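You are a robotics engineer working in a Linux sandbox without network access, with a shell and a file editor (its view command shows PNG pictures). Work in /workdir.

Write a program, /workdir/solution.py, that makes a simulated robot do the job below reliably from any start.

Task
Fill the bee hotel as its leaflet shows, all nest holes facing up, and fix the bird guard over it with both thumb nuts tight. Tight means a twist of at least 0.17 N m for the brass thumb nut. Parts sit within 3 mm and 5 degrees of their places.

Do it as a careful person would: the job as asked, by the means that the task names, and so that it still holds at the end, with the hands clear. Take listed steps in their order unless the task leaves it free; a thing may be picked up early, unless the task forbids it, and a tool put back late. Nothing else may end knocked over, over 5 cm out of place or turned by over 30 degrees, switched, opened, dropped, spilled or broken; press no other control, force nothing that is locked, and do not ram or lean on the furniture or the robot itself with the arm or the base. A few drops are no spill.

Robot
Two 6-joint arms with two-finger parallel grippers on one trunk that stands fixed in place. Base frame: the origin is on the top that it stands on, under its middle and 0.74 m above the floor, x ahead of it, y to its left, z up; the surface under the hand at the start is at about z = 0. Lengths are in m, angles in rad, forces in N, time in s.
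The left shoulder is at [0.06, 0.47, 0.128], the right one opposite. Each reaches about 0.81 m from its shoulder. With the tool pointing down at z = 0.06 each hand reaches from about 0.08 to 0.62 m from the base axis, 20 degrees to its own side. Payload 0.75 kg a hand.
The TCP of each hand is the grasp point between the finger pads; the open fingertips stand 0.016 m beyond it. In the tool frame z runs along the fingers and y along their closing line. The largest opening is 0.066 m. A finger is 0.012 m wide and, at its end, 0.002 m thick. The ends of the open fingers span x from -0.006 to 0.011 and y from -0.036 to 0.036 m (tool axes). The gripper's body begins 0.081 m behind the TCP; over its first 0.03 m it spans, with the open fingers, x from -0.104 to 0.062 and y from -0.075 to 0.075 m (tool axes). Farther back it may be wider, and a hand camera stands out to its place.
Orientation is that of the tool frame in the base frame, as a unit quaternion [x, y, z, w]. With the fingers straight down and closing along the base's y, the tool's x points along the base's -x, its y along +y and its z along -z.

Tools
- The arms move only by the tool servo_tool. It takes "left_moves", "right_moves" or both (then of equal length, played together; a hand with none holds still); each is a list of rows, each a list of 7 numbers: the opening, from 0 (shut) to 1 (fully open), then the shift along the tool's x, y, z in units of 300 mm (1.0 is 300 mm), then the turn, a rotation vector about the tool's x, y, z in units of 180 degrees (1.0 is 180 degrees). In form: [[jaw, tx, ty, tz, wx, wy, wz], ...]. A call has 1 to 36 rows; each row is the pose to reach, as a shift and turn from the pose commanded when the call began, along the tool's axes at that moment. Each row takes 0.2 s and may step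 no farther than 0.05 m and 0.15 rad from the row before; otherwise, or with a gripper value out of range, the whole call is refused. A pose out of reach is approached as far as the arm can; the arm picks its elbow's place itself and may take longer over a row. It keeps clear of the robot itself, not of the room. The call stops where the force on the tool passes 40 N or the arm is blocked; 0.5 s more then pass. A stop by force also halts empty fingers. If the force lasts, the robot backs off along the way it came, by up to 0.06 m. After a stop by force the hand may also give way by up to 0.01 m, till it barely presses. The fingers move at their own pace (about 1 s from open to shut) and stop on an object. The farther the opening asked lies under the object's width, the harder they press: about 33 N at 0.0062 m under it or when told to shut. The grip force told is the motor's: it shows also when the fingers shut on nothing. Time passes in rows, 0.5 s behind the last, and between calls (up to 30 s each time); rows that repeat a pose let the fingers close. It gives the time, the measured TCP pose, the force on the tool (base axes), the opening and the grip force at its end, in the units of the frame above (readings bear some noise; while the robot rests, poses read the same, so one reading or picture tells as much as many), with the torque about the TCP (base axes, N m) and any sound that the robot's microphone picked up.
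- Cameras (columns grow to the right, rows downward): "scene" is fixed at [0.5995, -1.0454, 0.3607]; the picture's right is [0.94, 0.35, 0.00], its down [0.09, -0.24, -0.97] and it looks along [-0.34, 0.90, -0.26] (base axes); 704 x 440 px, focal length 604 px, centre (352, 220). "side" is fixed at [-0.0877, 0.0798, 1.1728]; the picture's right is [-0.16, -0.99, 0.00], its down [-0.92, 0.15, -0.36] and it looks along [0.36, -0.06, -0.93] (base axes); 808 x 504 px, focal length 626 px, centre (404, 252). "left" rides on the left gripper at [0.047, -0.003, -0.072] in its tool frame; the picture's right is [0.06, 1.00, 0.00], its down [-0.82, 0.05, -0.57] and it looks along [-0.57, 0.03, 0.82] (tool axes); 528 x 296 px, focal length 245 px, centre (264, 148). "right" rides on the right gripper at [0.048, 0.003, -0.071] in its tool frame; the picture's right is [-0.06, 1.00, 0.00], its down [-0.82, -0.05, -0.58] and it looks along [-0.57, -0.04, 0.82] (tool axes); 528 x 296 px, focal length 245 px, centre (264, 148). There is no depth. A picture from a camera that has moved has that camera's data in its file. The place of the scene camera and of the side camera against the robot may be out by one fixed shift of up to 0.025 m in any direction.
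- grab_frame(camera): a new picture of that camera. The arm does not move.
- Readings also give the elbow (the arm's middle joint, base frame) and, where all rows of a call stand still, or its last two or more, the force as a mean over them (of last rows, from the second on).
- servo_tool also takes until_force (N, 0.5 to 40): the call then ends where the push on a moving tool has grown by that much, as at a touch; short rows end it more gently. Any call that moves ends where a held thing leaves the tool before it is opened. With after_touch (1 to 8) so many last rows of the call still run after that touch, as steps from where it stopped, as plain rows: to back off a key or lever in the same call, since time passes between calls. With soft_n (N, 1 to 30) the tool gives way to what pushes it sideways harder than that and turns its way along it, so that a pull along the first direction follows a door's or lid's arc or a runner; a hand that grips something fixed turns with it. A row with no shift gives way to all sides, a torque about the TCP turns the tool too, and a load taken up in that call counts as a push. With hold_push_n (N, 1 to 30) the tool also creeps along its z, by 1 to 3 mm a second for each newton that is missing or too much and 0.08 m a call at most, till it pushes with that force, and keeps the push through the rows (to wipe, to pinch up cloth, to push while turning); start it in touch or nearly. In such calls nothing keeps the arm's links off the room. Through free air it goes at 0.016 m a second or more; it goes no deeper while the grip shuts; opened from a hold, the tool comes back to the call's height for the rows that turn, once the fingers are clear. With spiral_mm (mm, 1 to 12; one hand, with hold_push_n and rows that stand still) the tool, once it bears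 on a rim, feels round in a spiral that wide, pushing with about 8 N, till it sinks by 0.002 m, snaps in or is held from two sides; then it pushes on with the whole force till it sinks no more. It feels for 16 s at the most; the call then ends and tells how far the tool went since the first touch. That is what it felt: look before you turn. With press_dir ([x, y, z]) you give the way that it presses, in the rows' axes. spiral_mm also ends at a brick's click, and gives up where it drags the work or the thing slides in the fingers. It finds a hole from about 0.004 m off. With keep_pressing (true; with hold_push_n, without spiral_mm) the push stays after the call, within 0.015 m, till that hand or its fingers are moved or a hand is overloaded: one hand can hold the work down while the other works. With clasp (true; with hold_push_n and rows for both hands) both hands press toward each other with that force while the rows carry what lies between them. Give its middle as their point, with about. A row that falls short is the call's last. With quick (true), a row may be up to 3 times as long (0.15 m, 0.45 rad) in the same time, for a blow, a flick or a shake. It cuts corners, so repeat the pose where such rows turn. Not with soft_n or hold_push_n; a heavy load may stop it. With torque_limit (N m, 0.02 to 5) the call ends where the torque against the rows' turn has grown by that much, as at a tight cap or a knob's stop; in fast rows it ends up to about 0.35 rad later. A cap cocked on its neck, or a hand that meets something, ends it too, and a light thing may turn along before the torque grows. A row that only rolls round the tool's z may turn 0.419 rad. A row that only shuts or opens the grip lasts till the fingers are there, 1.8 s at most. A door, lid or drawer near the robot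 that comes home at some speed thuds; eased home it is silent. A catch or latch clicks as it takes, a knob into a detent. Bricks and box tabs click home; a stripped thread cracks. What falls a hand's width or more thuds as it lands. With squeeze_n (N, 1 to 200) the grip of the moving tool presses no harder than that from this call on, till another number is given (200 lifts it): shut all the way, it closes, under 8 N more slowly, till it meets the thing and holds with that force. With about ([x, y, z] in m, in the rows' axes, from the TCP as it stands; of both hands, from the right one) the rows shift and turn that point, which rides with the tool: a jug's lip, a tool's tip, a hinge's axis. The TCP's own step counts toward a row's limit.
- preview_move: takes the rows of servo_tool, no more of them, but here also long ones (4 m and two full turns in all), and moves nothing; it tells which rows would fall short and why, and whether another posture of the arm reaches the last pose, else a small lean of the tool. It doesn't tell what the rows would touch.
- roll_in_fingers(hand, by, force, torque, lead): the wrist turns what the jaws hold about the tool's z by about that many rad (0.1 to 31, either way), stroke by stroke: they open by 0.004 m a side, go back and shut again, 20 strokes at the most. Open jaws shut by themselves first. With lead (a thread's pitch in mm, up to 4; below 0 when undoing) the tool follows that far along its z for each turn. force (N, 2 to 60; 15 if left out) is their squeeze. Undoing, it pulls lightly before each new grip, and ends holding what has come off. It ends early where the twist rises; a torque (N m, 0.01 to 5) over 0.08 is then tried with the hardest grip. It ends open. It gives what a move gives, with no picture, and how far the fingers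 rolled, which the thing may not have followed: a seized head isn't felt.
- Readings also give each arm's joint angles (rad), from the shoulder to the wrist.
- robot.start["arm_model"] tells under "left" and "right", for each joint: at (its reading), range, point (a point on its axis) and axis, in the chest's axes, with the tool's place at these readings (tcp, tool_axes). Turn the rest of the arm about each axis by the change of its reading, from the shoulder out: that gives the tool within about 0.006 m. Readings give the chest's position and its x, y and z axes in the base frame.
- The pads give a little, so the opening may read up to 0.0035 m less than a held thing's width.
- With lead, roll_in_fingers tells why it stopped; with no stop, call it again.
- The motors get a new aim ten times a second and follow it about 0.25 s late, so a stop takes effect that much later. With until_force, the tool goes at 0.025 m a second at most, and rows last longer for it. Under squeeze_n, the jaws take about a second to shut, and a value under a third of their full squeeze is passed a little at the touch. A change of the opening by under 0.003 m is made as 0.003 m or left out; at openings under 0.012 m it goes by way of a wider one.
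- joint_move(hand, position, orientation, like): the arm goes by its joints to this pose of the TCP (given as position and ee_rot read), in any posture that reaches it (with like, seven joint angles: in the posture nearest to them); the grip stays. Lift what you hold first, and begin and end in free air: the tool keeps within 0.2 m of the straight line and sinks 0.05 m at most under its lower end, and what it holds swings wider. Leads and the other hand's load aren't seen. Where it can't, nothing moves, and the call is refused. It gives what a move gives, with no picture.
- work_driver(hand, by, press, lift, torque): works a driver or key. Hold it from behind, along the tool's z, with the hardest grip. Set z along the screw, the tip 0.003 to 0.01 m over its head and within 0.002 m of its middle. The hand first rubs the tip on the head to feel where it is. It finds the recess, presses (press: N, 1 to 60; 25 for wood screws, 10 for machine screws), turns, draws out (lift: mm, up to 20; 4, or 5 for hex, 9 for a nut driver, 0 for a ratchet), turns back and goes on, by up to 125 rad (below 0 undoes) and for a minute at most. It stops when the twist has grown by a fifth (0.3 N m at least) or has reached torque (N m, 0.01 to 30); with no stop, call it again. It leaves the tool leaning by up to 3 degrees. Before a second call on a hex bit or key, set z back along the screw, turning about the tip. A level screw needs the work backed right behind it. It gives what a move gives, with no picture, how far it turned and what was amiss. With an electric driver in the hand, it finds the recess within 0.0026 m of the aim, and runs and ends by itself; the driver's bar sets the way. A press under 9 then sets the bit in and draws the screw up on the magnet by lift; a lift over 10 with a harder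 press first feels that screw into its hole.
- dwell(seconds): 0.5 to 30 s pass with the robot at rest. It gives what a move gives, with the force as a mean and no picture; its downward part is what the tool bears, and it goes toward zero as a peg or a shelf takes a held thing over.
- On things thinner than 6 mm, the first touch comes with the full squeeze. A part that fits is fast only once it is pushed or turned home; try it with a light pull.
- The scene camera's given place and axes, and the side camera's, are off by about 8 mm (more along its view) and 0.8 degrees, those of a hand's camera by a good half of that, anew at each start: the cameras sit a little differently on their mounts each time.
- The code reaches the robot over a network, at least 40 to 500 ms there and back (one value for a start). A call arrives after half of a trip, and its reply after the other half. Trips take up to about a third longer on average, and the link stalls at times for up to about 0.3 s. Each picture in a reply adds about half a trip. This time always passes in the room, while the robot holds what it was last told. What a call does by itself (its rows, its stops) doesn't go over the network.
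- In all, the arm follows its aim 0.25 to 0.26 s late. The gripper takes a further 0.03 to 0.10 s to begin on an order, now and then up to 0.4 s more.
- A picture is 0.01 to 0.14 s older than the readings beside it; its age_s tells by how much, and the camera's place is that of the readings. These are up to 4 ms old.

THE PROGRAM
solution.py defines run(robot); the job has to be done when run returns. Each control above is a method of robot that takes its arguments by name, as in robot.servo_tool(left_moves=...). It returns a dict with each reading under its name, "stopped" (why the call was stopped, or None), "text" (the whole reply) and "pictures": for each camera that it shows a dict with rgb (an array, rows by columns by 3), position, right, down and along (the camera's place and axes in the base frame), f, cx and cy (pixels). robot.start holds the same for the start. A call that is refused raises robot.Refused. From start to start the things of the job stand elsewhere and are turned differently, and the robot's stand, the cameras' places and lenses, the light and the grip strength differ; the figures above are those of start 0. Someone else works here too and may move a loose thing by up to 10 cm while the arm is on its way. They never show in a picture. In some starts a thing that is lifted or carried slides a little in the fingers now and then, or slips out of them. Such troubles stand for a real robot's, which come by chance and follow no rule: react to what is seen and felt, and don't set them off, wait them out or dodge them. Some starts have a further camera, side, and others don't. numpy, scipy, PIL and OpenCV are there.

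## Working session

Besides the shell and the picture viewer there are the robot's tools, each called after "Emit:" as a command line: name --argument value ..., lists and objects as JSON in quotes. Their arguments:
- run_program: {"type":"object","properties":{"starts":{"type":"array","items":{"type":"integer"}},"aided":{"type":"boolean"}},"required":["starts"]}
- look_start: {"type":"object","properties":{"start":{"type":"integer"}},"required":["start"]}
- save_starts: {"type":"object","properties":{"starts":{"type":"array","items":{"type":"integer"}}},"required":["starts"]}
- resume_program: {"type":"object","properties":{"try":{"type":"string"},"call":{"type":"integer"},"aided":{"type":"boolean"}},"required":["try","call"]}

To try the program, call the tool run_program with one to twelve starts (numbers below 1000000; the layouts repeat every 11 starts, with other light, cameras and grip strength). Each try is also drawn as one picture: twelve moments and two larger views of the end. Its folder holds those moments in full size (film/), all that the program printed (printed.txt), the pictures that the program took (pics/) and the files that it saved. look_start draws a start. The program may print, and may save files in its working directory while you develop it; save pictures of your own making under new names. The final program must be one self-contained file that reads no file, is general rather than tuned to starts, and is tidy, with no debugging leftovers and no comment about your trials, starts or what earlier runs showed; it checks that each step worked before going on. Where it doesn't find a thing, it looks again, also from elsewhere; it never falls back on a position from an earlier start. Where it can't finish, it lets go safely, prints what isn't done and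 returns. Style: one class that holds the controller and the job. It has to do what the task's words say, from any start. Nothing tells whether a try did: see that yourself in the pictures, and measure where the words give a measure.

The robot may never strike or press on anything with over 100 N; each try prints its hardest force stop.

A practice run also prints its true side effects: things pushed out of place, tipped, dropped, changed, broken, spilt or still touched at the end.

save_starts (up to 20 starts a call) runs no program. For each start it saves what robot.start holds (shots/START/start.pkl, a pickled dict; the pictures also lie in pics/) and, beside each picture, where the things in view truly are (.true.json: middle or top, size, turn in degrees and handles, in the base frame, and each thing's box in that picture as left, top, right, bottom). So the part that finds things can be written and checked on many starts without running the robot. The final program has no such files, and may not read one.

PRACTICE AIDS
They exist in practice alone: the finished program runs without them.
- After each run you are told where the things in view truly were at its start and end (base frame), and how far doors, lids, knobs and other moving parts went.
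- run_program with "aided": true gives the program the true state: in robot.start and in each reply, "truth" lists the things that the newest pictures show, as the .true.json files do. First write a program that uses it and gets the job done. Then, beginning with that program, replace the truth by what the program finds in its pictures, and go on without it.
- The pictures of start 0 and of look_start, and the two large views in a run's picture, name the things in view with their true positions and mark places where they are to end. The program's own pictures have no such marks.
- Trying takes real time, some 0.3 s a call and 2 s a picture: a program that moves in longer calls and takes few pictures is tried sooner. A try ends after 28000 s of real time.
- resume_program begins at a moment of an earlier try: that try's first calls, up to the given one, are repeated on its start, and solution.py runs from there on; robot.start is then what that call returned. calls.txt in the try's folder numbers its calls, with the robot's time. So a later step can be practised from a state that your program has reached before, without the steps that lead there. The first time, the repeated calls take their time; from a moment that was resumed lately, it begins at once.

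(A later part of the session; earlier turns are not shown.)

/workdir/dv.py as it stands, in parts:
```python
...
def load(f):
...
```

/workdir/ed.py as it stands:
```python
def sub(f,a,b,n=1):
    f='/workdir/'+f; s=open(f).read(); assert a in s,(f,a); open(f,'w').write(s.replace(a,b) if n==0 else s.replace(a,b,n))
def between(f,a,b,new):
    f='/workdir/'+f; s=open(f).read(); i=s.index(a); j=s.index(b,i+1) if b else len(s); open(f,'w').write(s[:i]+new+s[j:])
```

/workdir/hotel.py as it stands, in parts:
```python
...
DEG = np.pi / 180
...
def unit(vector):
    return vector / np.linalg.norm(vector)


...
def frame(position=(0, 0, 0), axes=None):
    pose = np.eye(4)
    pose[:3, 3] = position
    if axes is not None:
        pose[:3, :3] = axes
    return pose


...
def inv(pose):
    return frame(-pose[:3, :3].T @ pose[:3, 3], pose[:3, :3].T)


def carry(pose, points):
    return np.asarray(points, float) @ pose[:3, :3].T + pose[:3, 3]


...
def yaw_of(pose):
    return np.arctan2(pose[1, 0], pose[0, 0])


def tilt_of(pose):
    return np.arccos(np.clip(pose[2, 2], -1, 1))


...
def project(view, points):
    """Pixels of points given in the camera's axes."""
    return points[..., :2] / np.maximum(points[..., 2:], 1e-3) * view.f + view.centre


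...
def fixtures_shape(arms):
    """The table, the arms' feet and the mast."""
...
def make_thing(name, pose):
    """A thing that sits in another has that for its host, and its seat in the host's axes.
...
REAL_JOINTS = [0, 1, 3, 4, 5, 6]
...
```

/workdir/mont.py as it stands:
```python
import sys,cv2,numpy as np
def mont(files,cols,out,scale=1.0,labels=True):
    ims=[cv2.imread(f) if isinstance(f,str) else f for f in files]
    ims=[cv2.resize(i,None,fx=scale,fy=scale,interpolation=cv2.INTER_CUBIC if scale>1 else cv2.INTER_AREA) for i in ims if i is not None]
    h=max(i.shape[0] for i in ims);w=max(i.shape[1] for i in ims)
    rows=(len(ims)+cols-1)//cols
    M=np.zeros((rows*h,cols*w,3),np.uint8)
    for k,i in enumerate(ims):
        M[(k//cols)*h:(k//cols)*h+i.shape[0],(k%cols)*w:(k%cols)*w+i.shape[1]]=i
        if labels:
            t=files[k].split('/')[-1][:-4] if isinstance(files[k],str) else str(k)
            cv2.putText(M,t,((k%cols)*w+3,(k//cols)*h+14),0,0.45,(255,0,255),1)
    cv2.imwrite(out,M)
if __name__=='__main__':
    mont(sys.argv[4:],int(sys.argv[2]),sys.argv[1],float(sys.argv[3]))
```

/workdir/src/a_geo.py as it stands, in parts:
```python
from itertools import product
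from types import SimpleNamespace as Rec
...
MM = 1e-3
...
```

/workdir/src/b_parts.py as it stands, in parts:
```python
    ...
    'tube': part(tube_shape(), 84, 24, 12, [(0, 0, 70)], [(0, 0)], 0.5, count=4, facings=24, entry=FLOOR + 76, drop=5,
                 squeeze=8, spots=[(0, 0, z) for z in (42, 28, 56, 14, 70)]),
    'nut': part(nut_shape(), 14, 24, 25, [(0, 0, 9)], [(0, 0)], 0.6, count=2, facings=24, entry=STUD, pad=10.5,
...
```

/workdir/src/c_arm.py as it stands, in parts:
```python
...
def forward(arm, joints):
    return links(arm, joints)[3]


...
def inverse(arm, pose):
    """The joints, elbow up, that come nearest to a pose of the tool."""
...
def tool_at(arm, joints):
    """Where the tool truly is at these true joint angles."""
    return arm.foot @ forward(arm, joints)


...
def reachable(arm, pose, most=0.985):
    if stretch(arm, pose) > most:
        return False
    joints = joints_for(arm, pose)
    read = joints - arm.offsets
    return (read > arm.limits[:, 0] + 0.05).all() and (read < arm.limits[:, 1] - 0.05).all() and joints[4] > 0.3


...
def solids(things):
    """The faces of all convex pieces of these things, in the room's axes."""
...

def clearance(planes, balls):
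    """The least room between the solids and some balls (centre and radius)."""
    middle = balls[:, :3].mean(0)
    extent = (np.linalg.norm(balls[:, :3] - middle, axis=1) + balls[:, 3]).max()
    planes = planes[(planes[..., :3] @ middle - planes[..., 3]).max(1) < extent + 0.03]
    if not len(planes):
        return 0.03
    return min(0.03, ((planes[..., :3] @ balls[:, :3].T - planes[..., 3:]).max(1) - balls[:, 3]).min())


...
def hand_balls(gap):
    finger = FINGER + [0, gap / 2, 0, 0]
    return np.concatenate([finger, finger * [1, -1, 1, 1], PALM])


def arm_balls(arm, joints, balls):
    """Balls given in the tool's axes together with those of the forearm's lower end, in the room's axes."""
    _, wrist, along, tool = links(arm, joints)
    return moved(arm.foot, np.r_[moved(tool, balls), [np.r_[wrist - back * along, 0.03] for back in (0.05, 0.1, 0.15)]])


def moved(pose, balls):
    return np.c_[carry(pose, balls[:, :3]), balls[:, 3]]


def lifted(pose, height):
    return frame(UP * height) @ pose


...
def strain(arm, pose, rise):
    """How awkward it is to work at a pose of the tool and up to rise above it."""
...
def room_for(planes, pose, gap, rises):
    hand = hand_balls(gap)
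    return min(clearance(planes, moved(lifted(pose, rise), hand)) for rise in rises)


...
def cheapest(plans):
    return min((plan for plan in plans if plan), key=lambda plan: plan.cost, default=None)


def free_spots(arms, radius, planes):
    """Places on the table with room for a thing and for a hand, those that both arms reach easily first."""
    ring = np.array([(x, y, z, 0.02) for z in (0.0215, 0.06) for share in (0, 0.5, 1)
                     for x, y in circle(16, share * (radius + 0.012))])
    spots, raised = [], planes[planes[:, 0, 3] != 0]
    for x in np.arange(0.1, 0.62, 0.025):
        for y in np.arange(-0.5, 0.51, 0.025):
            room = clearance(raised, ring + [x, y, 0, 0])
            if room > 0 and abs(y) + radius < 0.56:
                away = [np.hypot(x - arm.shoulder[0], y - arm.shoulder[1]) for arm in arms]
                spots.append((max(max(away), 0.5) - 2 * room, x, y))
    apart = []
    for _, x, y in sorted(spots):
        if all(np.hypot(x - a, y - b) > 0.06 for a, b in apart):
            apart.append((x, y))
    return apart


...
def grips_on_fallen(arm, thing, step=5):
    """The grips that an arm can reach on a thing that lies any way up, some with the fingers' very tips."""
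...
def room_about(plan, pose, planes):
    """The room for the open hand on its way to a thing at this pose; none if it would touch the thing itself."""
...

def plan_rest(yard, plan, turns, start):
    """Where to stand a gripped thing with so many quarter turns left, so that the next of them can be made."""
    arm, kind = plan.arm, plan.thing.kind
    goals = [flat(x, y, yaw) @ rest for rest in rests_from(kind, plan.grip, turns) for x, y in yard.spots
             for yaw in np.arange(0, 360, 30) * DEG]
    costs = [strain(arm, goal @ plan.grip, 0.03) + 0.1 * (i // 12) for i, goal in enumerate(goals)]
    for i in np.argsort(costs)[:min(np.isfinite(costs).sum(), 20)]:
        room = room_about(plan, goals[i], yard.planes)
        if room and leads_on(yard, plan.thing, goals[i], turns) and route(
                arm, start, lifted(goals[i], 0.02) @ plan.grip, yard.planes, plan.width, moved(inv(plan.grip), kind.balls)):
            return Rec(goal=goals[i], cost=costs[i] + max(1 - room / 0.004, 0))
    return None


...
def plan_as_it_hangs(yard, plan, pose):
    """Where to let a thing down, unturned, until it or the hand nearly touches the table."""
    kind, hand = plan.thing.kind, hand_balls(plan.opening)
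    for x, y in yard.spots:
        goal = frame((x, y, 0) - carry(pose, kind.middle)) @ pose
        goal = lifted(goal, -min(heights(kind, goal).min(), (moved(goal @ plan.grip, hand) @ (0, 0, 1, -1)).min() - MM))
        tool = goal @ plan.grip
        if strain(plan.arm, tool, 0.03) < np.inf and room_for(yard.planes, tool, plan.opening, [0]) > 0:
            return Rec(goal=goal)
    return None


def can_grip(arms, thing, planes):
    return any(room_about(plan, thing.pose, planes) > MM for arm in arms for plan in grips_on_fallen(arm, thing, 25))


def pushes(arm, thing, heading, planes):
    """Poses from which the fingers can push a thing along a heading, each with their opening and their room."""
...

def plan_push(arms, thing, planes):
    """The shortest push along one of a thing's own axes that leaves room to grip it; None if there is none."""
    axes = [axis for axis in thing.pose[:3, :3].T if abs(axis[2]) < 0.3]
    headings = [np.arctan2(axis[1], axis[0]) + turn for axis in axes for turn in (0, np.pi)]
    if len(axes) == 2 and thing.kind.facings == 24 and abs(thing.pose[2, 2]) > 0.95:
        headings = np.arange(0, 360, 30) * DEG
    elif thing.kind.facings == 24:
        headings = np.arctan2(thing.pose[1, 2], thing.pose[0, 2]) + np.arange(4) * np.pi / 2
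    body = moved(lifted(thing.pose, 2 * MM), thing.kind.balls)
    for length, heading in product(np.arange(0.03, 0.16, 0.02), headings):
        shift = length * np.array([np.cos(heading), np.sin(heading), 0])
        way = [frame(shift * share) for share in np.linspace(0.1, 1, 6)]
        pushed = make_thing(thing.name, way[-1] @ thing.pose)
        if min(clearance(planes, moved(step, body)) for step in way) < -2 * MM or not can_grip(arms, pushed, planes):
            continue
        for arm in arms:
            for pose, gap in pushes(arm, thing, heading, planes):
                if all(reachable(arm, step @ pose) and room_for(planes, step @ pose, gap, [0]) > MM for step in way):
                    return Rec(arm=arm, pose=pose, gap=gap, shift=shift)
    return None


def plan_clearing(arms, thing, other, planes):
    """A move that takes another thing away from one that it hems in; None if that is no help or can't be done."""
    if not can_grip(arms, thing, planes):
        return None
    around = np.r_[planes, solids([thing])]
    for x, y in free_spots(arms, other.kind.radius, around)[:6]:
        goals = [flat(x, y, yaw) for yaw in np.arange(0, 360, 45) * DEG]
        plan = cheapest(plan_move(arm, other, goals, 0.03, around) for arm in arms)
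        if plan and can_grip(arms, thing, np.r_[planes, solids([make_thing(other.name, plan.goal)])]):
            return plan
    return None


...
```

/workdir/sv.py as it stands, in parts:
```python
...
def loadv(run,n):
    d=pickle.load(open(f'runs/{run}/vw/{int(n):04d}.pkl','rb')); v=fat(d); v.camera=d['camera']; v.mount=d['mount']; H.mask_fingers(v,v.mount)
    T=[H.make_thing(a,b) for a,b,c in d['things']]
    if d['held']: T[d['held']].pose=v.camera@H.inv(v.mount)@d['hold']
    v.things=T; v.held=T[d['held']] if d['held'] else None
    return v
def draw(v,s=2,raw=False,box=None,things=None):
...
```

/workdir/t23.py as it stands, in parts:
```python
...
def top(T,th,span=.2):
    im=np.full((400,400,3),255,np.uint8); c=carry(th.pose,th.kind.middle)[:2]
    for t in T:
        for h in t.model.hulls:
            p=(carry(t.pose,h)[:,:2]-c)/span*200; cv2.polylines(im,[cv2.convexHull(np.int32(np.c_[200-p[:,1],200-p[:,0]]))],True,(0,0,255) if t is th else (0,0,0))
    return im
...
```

```bash
cd /workdir; python - <<'E'
import sv,hotel as H,numpy as np,cv2
from mont import mont
ims=[]
for n,c in [(344,(.290,-.252,.006)),(346,(.290,-.252,.006)),(348,(.290,-.252,.006)),(350,(.290,-.252,.006)),(352,(.290,-.252,.006)),(354,(.290,-.252,.006)),(356,(.290,-.252,.006)),(358,(.290,-.252,.006)),(381,(.577,-.074,.06)),(386,(.577,-.074,.06)),(388,(.577,-.074,.06)),(390,(.577,-.074,.06))]:
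    v=sv.loadv('020_start4',n); u=H.project(v,H.carry(H.inv(v.camera),np.array([c])))[0]
    im=cv2.getRectSubPix(v.rgb[:,:,::-1].astype(np.uint8),(100,100),tuple(map(float,u)))
    ims.append(cv2.resize(im,None,fx=3,fy=3,interpolation=cv2.INTER_CUBIC))
mont(ims,4,'v/a.png',labels=False)
E
```

```text
(no output)
```

View /workdir/v/a.png

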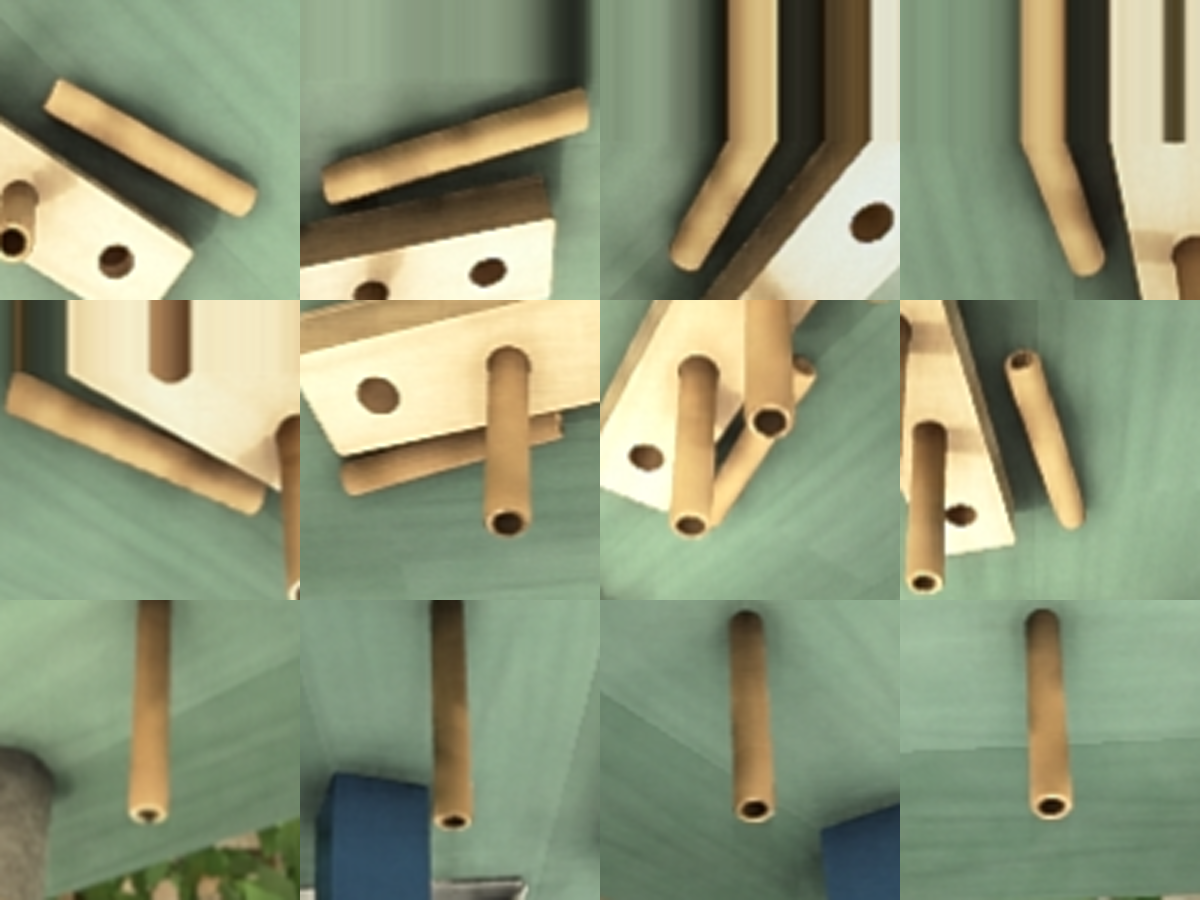

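```bash
cd /workdir; python - <<'E'
import sv,hotel as H,numpy as np,cv2
from mont import mont
v=sv.loadv('020_start4',363); t=[t for t in v.things if t.name=='tube' and H.tilt_of(t.pose)>1][0]; P=t.pose
ims=[]
for n in (344,346,348,350,352,354,356,358,363):
    v=sv.loadv('020_start4',n); L=H.inv(v.camera)@P
    for z,s in((0.084,1),(0,-1)):
        p=H.carry(L,np.array([[0,0,z]])); print(n,'top' if s>0 else 'bottom','facing %.2f'%(-s*H.unit(p[0])@L[:3,2]),H.project(v,p)[0].round())
        f=-s*H.unit(p[0])@L[:3,2]
        if f>.15:
            im=cv2.getRectSubPix(v.rgb[:,:,::-1].astype(np.uint8),(50,50),tuple(map(float,H.project(v,p)[0])))
            im=cv2.resize(im,None,fx=6,fy=6,interpolation=cv2.INTER_CUBIC); cv2.putText(im,'%d %s %.2f'%(n,'top' if s>0 else 'bottom',f),(3,20),0,.7,(0,0,255),2); ims.append(im)
mont(ims,4,'v/a.png',labels=False)
E
tail -30 runs/020_start4/printed.txt
```

```text
344 top facing 0.03 [272.  54.]
344 bottom facing -0.31 [337.  90.]
346 top facing -0.15 [267.  36.]
346 bottom facing -0.15 [353.  11.]
348 top facing -0.51 [266.  40.]
348 bottom facing 0.24 [316. -46.]
350 top facing -0.57 [265.  41.]
350 bottom facing 0.31 [232. -50.]
352 top facing -0.29 [265.  43.]
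352 bottom facing -0.01 [183.   7.]
354 top facing 0.15 [270.  45.]
354 bottom facing -0.41 [199.  65.]
356 top facing 0.51 [274.  44.]
356 bottom facing -0.69 [243.  94.]
358 top facing 0.58 [274.  41.]
358 bottom facing -0.74 [291.  94.]
363 top facing -0.94 [273. 123.]
363 bottom facing 0.80 [269.  45.]
```

View /workdir/v/a.png

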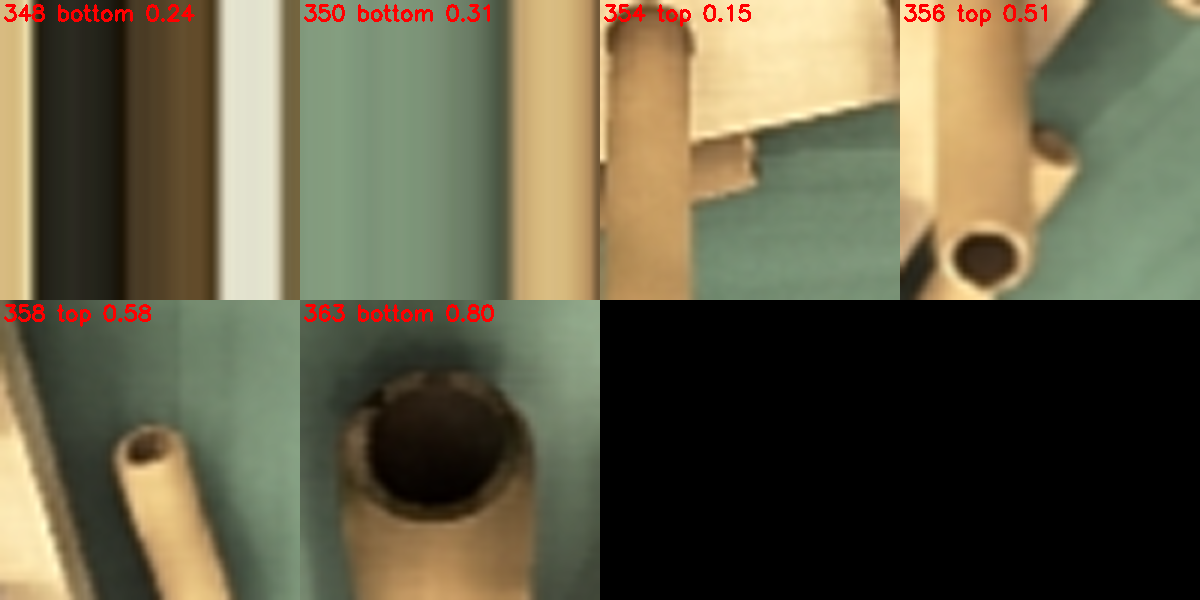

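```bash
cd /workdir; cat > t29.py <<'E'
from t23 import *
import sv
S=pickle.load(open('runs/020_start3/state_d221.pkl','rb')) if 0 else None
print(glob.glob('runs/020_start3/state*'))
arms=[Rec(**a) for a in pickle.load(open('runs/020_start3/state_0.pkl','rb'))['arms']]
D=pickle.load(open('runs/020_start3/vw/0264.pkl','rb')); T=[make_thing(n,p) for n,p,s in D['things']]
th=[t for t in T if t.name=='bamboo bundle'][0]; print(th.pose); fx=Rec(model=fixtures_shape(arms),pose=np.eye(4))
P=solids([t for t in T if t is not th]+[fx])
G=[p for a in arms for p in grips_on_fallen(a,th)]; R=np.array([room_about(p,th.pose,P) for p in G])
print(len(G),'with room',(R>.0003).sum(),'best',R.max()*1e3,'free table',sum(room_about(p,th.pose,solids([fx]))>.0003 for p in G))
a=top(T,th,.3); ims=[cv2.resize(a,(600,600))]
v=sv.loadv('020_start3',262); ims.append(cv2.resize(sv.draw(v,2,True),(1070,600)))
cv2.imwrite('v/a.png',np.hstack(ims))
E
timeout 500 python -u t29.py
```

```text
['runs/020_start3/state_d89.pkl', 'runs/020_start3/state_d221.pkl', 'runs/020_start3/state_0.pkl']
[[ 0.63  0.15  0.76  0.41]
 [-0.74 -0.16  0.65 -0.03]
 [ 0.22 -0.98  0.01  0.02]
 [ 0.    0.    0.    1.  ]]
221 with room 0 best 0.0 free table 221
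```

View /workdir/v/a.png

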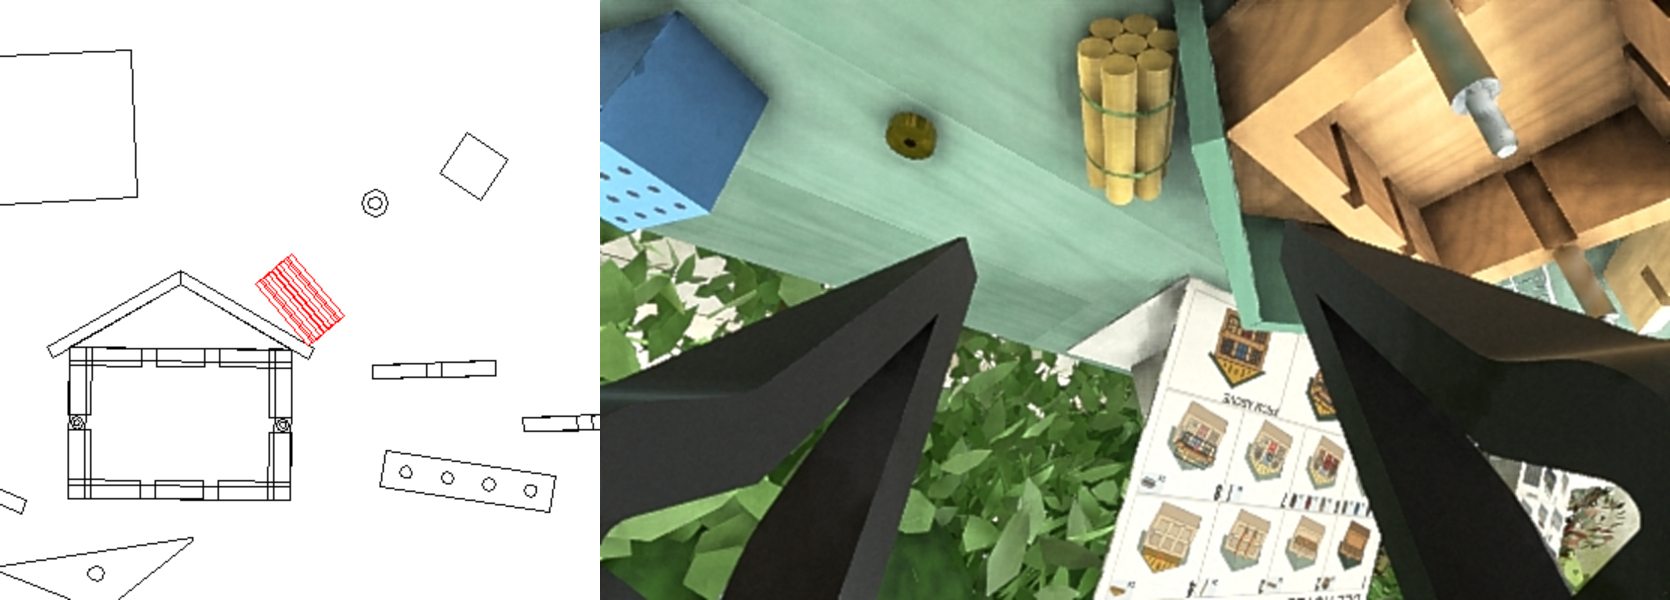

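```bash
cd /workdir; cat >> t29.py <<'E'
kind=th.kind; body = moved(lifted(th.pose, 2 * MM), kind.balls)
for heading in np.arctan2(th.pose[1, 2], th.pose[0, 2]) + np.arange(4) * np.pi / 2:
    pp=[(a,p,g) for a in arms for p,g in pushes(a,th,heading,P)]
    print('heading',heading/DEG,'poses',len(pp))
    for length in np.arange(.03,.16,.02):
        shift = length * np.array([np.cos(heading), np.sin(heading), 0]); way = [frame(shift * share) for share in np.linspace(0.1, 1, 6)]
        print('  ',round(length,2),'clear %.1f'%(min(clearance(P, moved(step, body)) for step in way)*1e3),can_grip(arms,make_thing(th.name,way[-1]@th.pose),P),
          sum(all(reachable(a, s @ p) and room_for(P, s @ p, g, [0]) > MM for s in way) for a,p,g in pp))
E
timeout 500 python -u t29.py | tail -33
```

```text
221 with room 0 best 0.0 free table 221
heading 40.50715825695594 poses 8
   0.03 clear 1.3 False 4
   0.05 clear 1.7 False 4
   0.07 clear 1.7 False 2
   0.09 clear 1.7 False 0
   0.11 clear 1.7 False 0
   0.13 clear 1.7 False 0
   0.15 clear 1.7 False 0
heading 130.50715825695593 poses 24
   0.03 clear -6.4 False 15
   0.05 clear -11.0 False 5
   0.07 clear -11.2 False 0
   0.09 clear -11.2 False 0
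   0.11 clear -11.2 False 0
   0.13 clear -11.2 False 0
   0.15 clear -11.0 False 0
heading 220.50715825695593 poses 0
   0.03 clear -0.6 False 0
   0.05 clear -1.3 False 0
   0.07 clear -6.9 True 0
   0.09 clear -6.7 False 0
   0.11 clear -6.9 True 0
   0.13 clear -2.5 False 0
   0.15 clear -7.0 True 0
heading 310.5071582569559 poses 0
   0.03 clear 1.7 False 0
   0.05 clear 1.7 False 0
   0.07 clear 1.7 True 0
   0.09 clear 1.7 True 0
   0.11 clear 1.7 True 0
   0.13 clear 1.7 False 0
   0.15 clear 1.7 False 0
```

```bash
cd /workdir; cat > t30.py <<'E'
from t23 import *
arms=[Rec(**a) for a in pickle.load(open('runs/020_start1/state_0.pkl','rb'))['arms']]
D=pickle.load(open('runs/020_start1/vw/0381.pkl','rb')); T=[make_thing(n,p) for n,p,s in D['things']]
d=pickle.load(open('runs/020_start1/calls.pkl','rb')); arm=arms[1]
for n,name,kw,r in d['log']:
  if n in (383,385,387):
    pose = forward(arm, np.array(r['right_joint angles'])[REAL_JOINTS] * arm.signs); q=inverse(arm, frame(r['right_position'], pose[:3, :3]))+arm.offsets
    W=tool_at(arm,q); B=arm_balls(arm,q,hand_balls(.0135)); held=T[D['held']]; L=moved(W@D['hold'],held.kind.balls)
    print(n,W[:3,3]*1e3,'held low',L[:,2].min()*1e3)
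    for t in T:
        if t is held: continue
        P=solids([t]); c=((P[..., :3] @ B[:, :3].T - P[..., 3:]).max(1) - B[:, 3]).min(0); 
        if c.min()<.04 or clearance(P,L)<.03: print('  ',t.name,'%.1f'%(c.min()*1e3),carry(inv(W),B[np.argmin(c),:3])*1e3,'load %.1f'%(clearance(P,L)*1e3),t.pose[:3,3]*1e3,yaw_of(t.pose)/DEG)
E
python t30.py
```

```text
383 [ 166.3 -118.1   90.3] held low 52.187640886658556
   loft 36.6 [-13.4 -22.7 -18. ] load 30.0 [145.1 -29.7   0. ] 171.89886603773252
   short divider 19.3 [ -73.9   13.8 -106.2] load -0.4 [  98.4 -226.5    0. ] 89.87233378397862
   tube 78.2 [ 8.7  8.3 15.4] load -0.4 [261.6 -75.3   5. ] 84.22994686301082
   tube 98.1 [ 8.7 -7.4 15.4] load 22.6 [265.8 -33.5   5. ] 84.22994686301082
385 [ 170.4 -121.9   89.3] held low 51.70287763806609
   short divider 17.5 [ -92.8   13.8 -106.2] load -2.7 [  98.4 -226.5    0. ] 89.87233378397862
   tube 59.3 [ 8.7  8.3 15.4] load 27.8 [ 257.4 -117.1    5. ] 84.22994686301082
   tube 75.4 [ 8.7  8.3 15.4] load -3.8 [261.6 -75.3   5. ] 84.22994686301082
   tube 97.4 [ 8.7 -8.3 15.4] load 23.7 [265.8 -33.5   5. ] 84.22994686301082
387 [ 169.4 -123.3   89.7] held low 52.09658524491809
   short divider 19.0 [ -92.8   13.8 -106.2] load -3.9 [  98.4 -226.5    0. ] 89.87233378397862
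   tube 60.7 [ 8.7  8.3 15.4] load 26.6 [ 257.4 -117.1    5. ] 84.22994686301082
   tube 76.7 [ 8.7  8.3 15.4] load -4.8 [261.6 -75.3   5. ] 84.22994686301082
   tube 99.1 [ 8.7 -8.3 15.4] load 25.8 [265.8 -33.5   5. ] 84.22994686301082
```

```bash
cd /workdir; cat ed.py; cat build.sh; cat > p1.py <<'E'
from ed import *
sub('src/c_arm.py','''def plan_rest(yard, plan, turns, start):''','''def has_place(yard, kind, pose):
    """Whether a thing can come down to a pose on the table without touching others."""
    raised = yard.planes[yard.planes[:, 0, 3] != 0]
    return all(clearance(raised, moved(lifted(pose, rise), kind.balls)) > 0.012 for rise in np.arange(0, 0.12, 0.02))


def plan_rest(yard, plan, turns, start):''')
sub('src/c_arm.py','''    for i in np.argsort(costs)[:min(np.isfinite(costs).sum(), 20)]:
        room = room_about(plan, goals[i], yard.planes)
''','''    for i in islice((i for i in np.argsort(costs) if costs[i] < np.inf and has_place(yard, kind, goals[i])), 20):
        room = room_about(plan, goals[i], yard.planes)
''')
sub('src/c_arm.py','''        if strain(plan.arm, tool, 0.03) < np.inf and room_for(yard.planes, tool, plan.opening, [0]) > 0:
''','''        if (strain(plan.arm, tool, 0.03) < np.inf and room_for(yard.planes, tool, plan.opening, [0]) > 0
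                and has_place(yard, kind, goal)):
''')
between('src/c_arm.py','def plan_push(','def plan_clearing(','''def plan_push(arms, thing, planes):
    """The shortest push along one of a thing's own axes that leaves room to grip it, or else the one that frees it most."""
    axes = [axis for axis in thing.pose[:3, :3].T if abs(axis[2]) < 0.3]
    headings = [np.arctan2(axis[1], axis[0]) + turn for axis in axes for turn in (0, np.pi)]
    if len(axes) == 2 and thing.kind.facings == 24 and abs(thing.pose[2, 2]) > 0.95:
        headings = np.arange(0, 360, 30) * DEG
    elif thing.kind.facings == 24:
        headings = np.arctan2(thing.pose[1, 2], thing.pose[0, 2]) + np.arange(4) * np.pi / 2
    hands = {heading: [(arm, *push) for arm in arms for push in pushes(arm, thing, heading, planes)] for heading in headings}
    body, plans = moved(lifted(thing.pose, 2 * MM), thing.kind.balls), []
    aura = np.r_[carry(thing.pose, thing.kind.middle)[:2], 0.07, 0.1][None]
    for length, heading in product(np.arange(0.03, 0.16, 0.02), headings):
        shift = length * np.array([np.cos(heading), np.sin(heading), 0])
        way = [frame(shift * share) for share in np.linspace(0.1, 1, 6)]
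        if min(clearance(planes, moved(step, body)) for step in way) < -2 * MM:
            continue
        gain = clearance(raised(planes), moved(way[-1], aura)) - clearance(raised(planes), aura)
        plan = next((Rec(arm=arm, pose=pose, gap=gap, shift=shift, cost=-gain) for arm, pose, gap in hands[heading] if all(
            reachable(arm, step @ pose) and room_for(planes, step @ pose, gap, [0]) > MM for step in way)), None)
        if plan and can_grip(arms, make_thing(thing.name, way[-1] @ thing.pose), planes):
            return plan
        plans.append(gain > 5 * MM and plan)
    return cheapest(plans)


''')
sub('src/c_arm.py','''def clearance(planes, balls):''','''def raised(planes):
    """The solids without the table."""
    return planes[planes[:, 0, 3] != 0]


def clearance(planes, balls):''')
sub('src/c_arm.py','''    spots, raised = [], planes[planes[:, 0, 3] != 0]
''','''    spots, planes = [], raised(planes)
''')
sub('src/c_arm.py','room = clearance(raised, ring','room = clearance(planes, ring')
sub('src/c_arm.py','''    raised = yard.planes[yard.planes[:, 0, 3] != 0]
    return all(clearance(raised, moved(lifted(pose, rise), kind.balls)) > 0.012 for rise in np.arange(0, 0.12, 0.02))
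''','''    column = np.concatenate([moved(lifted(pose, rise), kind.balls) for rise in np.arange(0, 0.1, 0.03)])
    return clearance(raised(yard.planes), column) > 0.012
''')
sub('src/b_parts.py','''squeeze=8, spots=[(0, 0, z) for z in (42, 28, 56, 14, 70)]),''','''squeeze=8, spots=[(0, 0, z) for z in (42, 28, 56, 14, 70)], turns=(1, 1, 0, 1, 1, 0)),''')
sub('src/a_geo.py','import product','import islice, product')
E
python p1.py; head -20 src/a_geo.py; grep -n "column" src/*.py
```

```text
def sub(f,a,b,n=1):
    f='/workdir/'+f; s=open(f).read(); assert a in s,(f,a); open(f,'w').write(s.replace(a,b) if n==0 else s.replace(a,b,n))
def between(f,a,b,new):
    f='/workdir/'+f; s=open(f).read(); i=s.index(a); j=s.index(b,i+1) if b else len(s); open(f,'w').write(s[:i]+new+s[j:])
#!/bin/sh
cd /workdir && cat src/*.py > hotel.py && python -c "import hotel"
from itertools import islice, product
from types import SimpleNamespace as Rec

import cv2
import numpy as np
from scipy.optimize import least_squares
from scipy.spatial import cKDTree
from scipy.spatial.transform import Rotation

MM = 1e-3
DEG = np.pi / 180
UP = np.array([0.0, 0.0, 1.0])


# ---------------------------------------------------------------- rigid motions

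def rot(vector):
    return cv2.Rodrigues(np.asarray(vector, float))[0]


src/c_arm.py:202:def column(arm, pose, rise, pivot):
src/c_arm.py:224:            up, down = column(arm, start, rises[0], pivot), column(arm, end, rises[1], pivot)
src/c_arm.py:415:    column = np.concatenate([moved(lifted(pose, rise), kind.balls) for rise in np.arange(0, 0.1, 0.03)])
src/c_arm.py:416:    return clearance(raised(yard.planes), column) > 0.012
src/d_find.py:112:    rows, columns = np.nonzero(best == cv2.dilate(best, np.ones((9, 9), np.uint8)))
src/d_find.py:113:    order = np.argsort(-best[rows, columns])[:count]
src/d_find.py:115:            for r, c in zip(rows[order], columns[order])]
```

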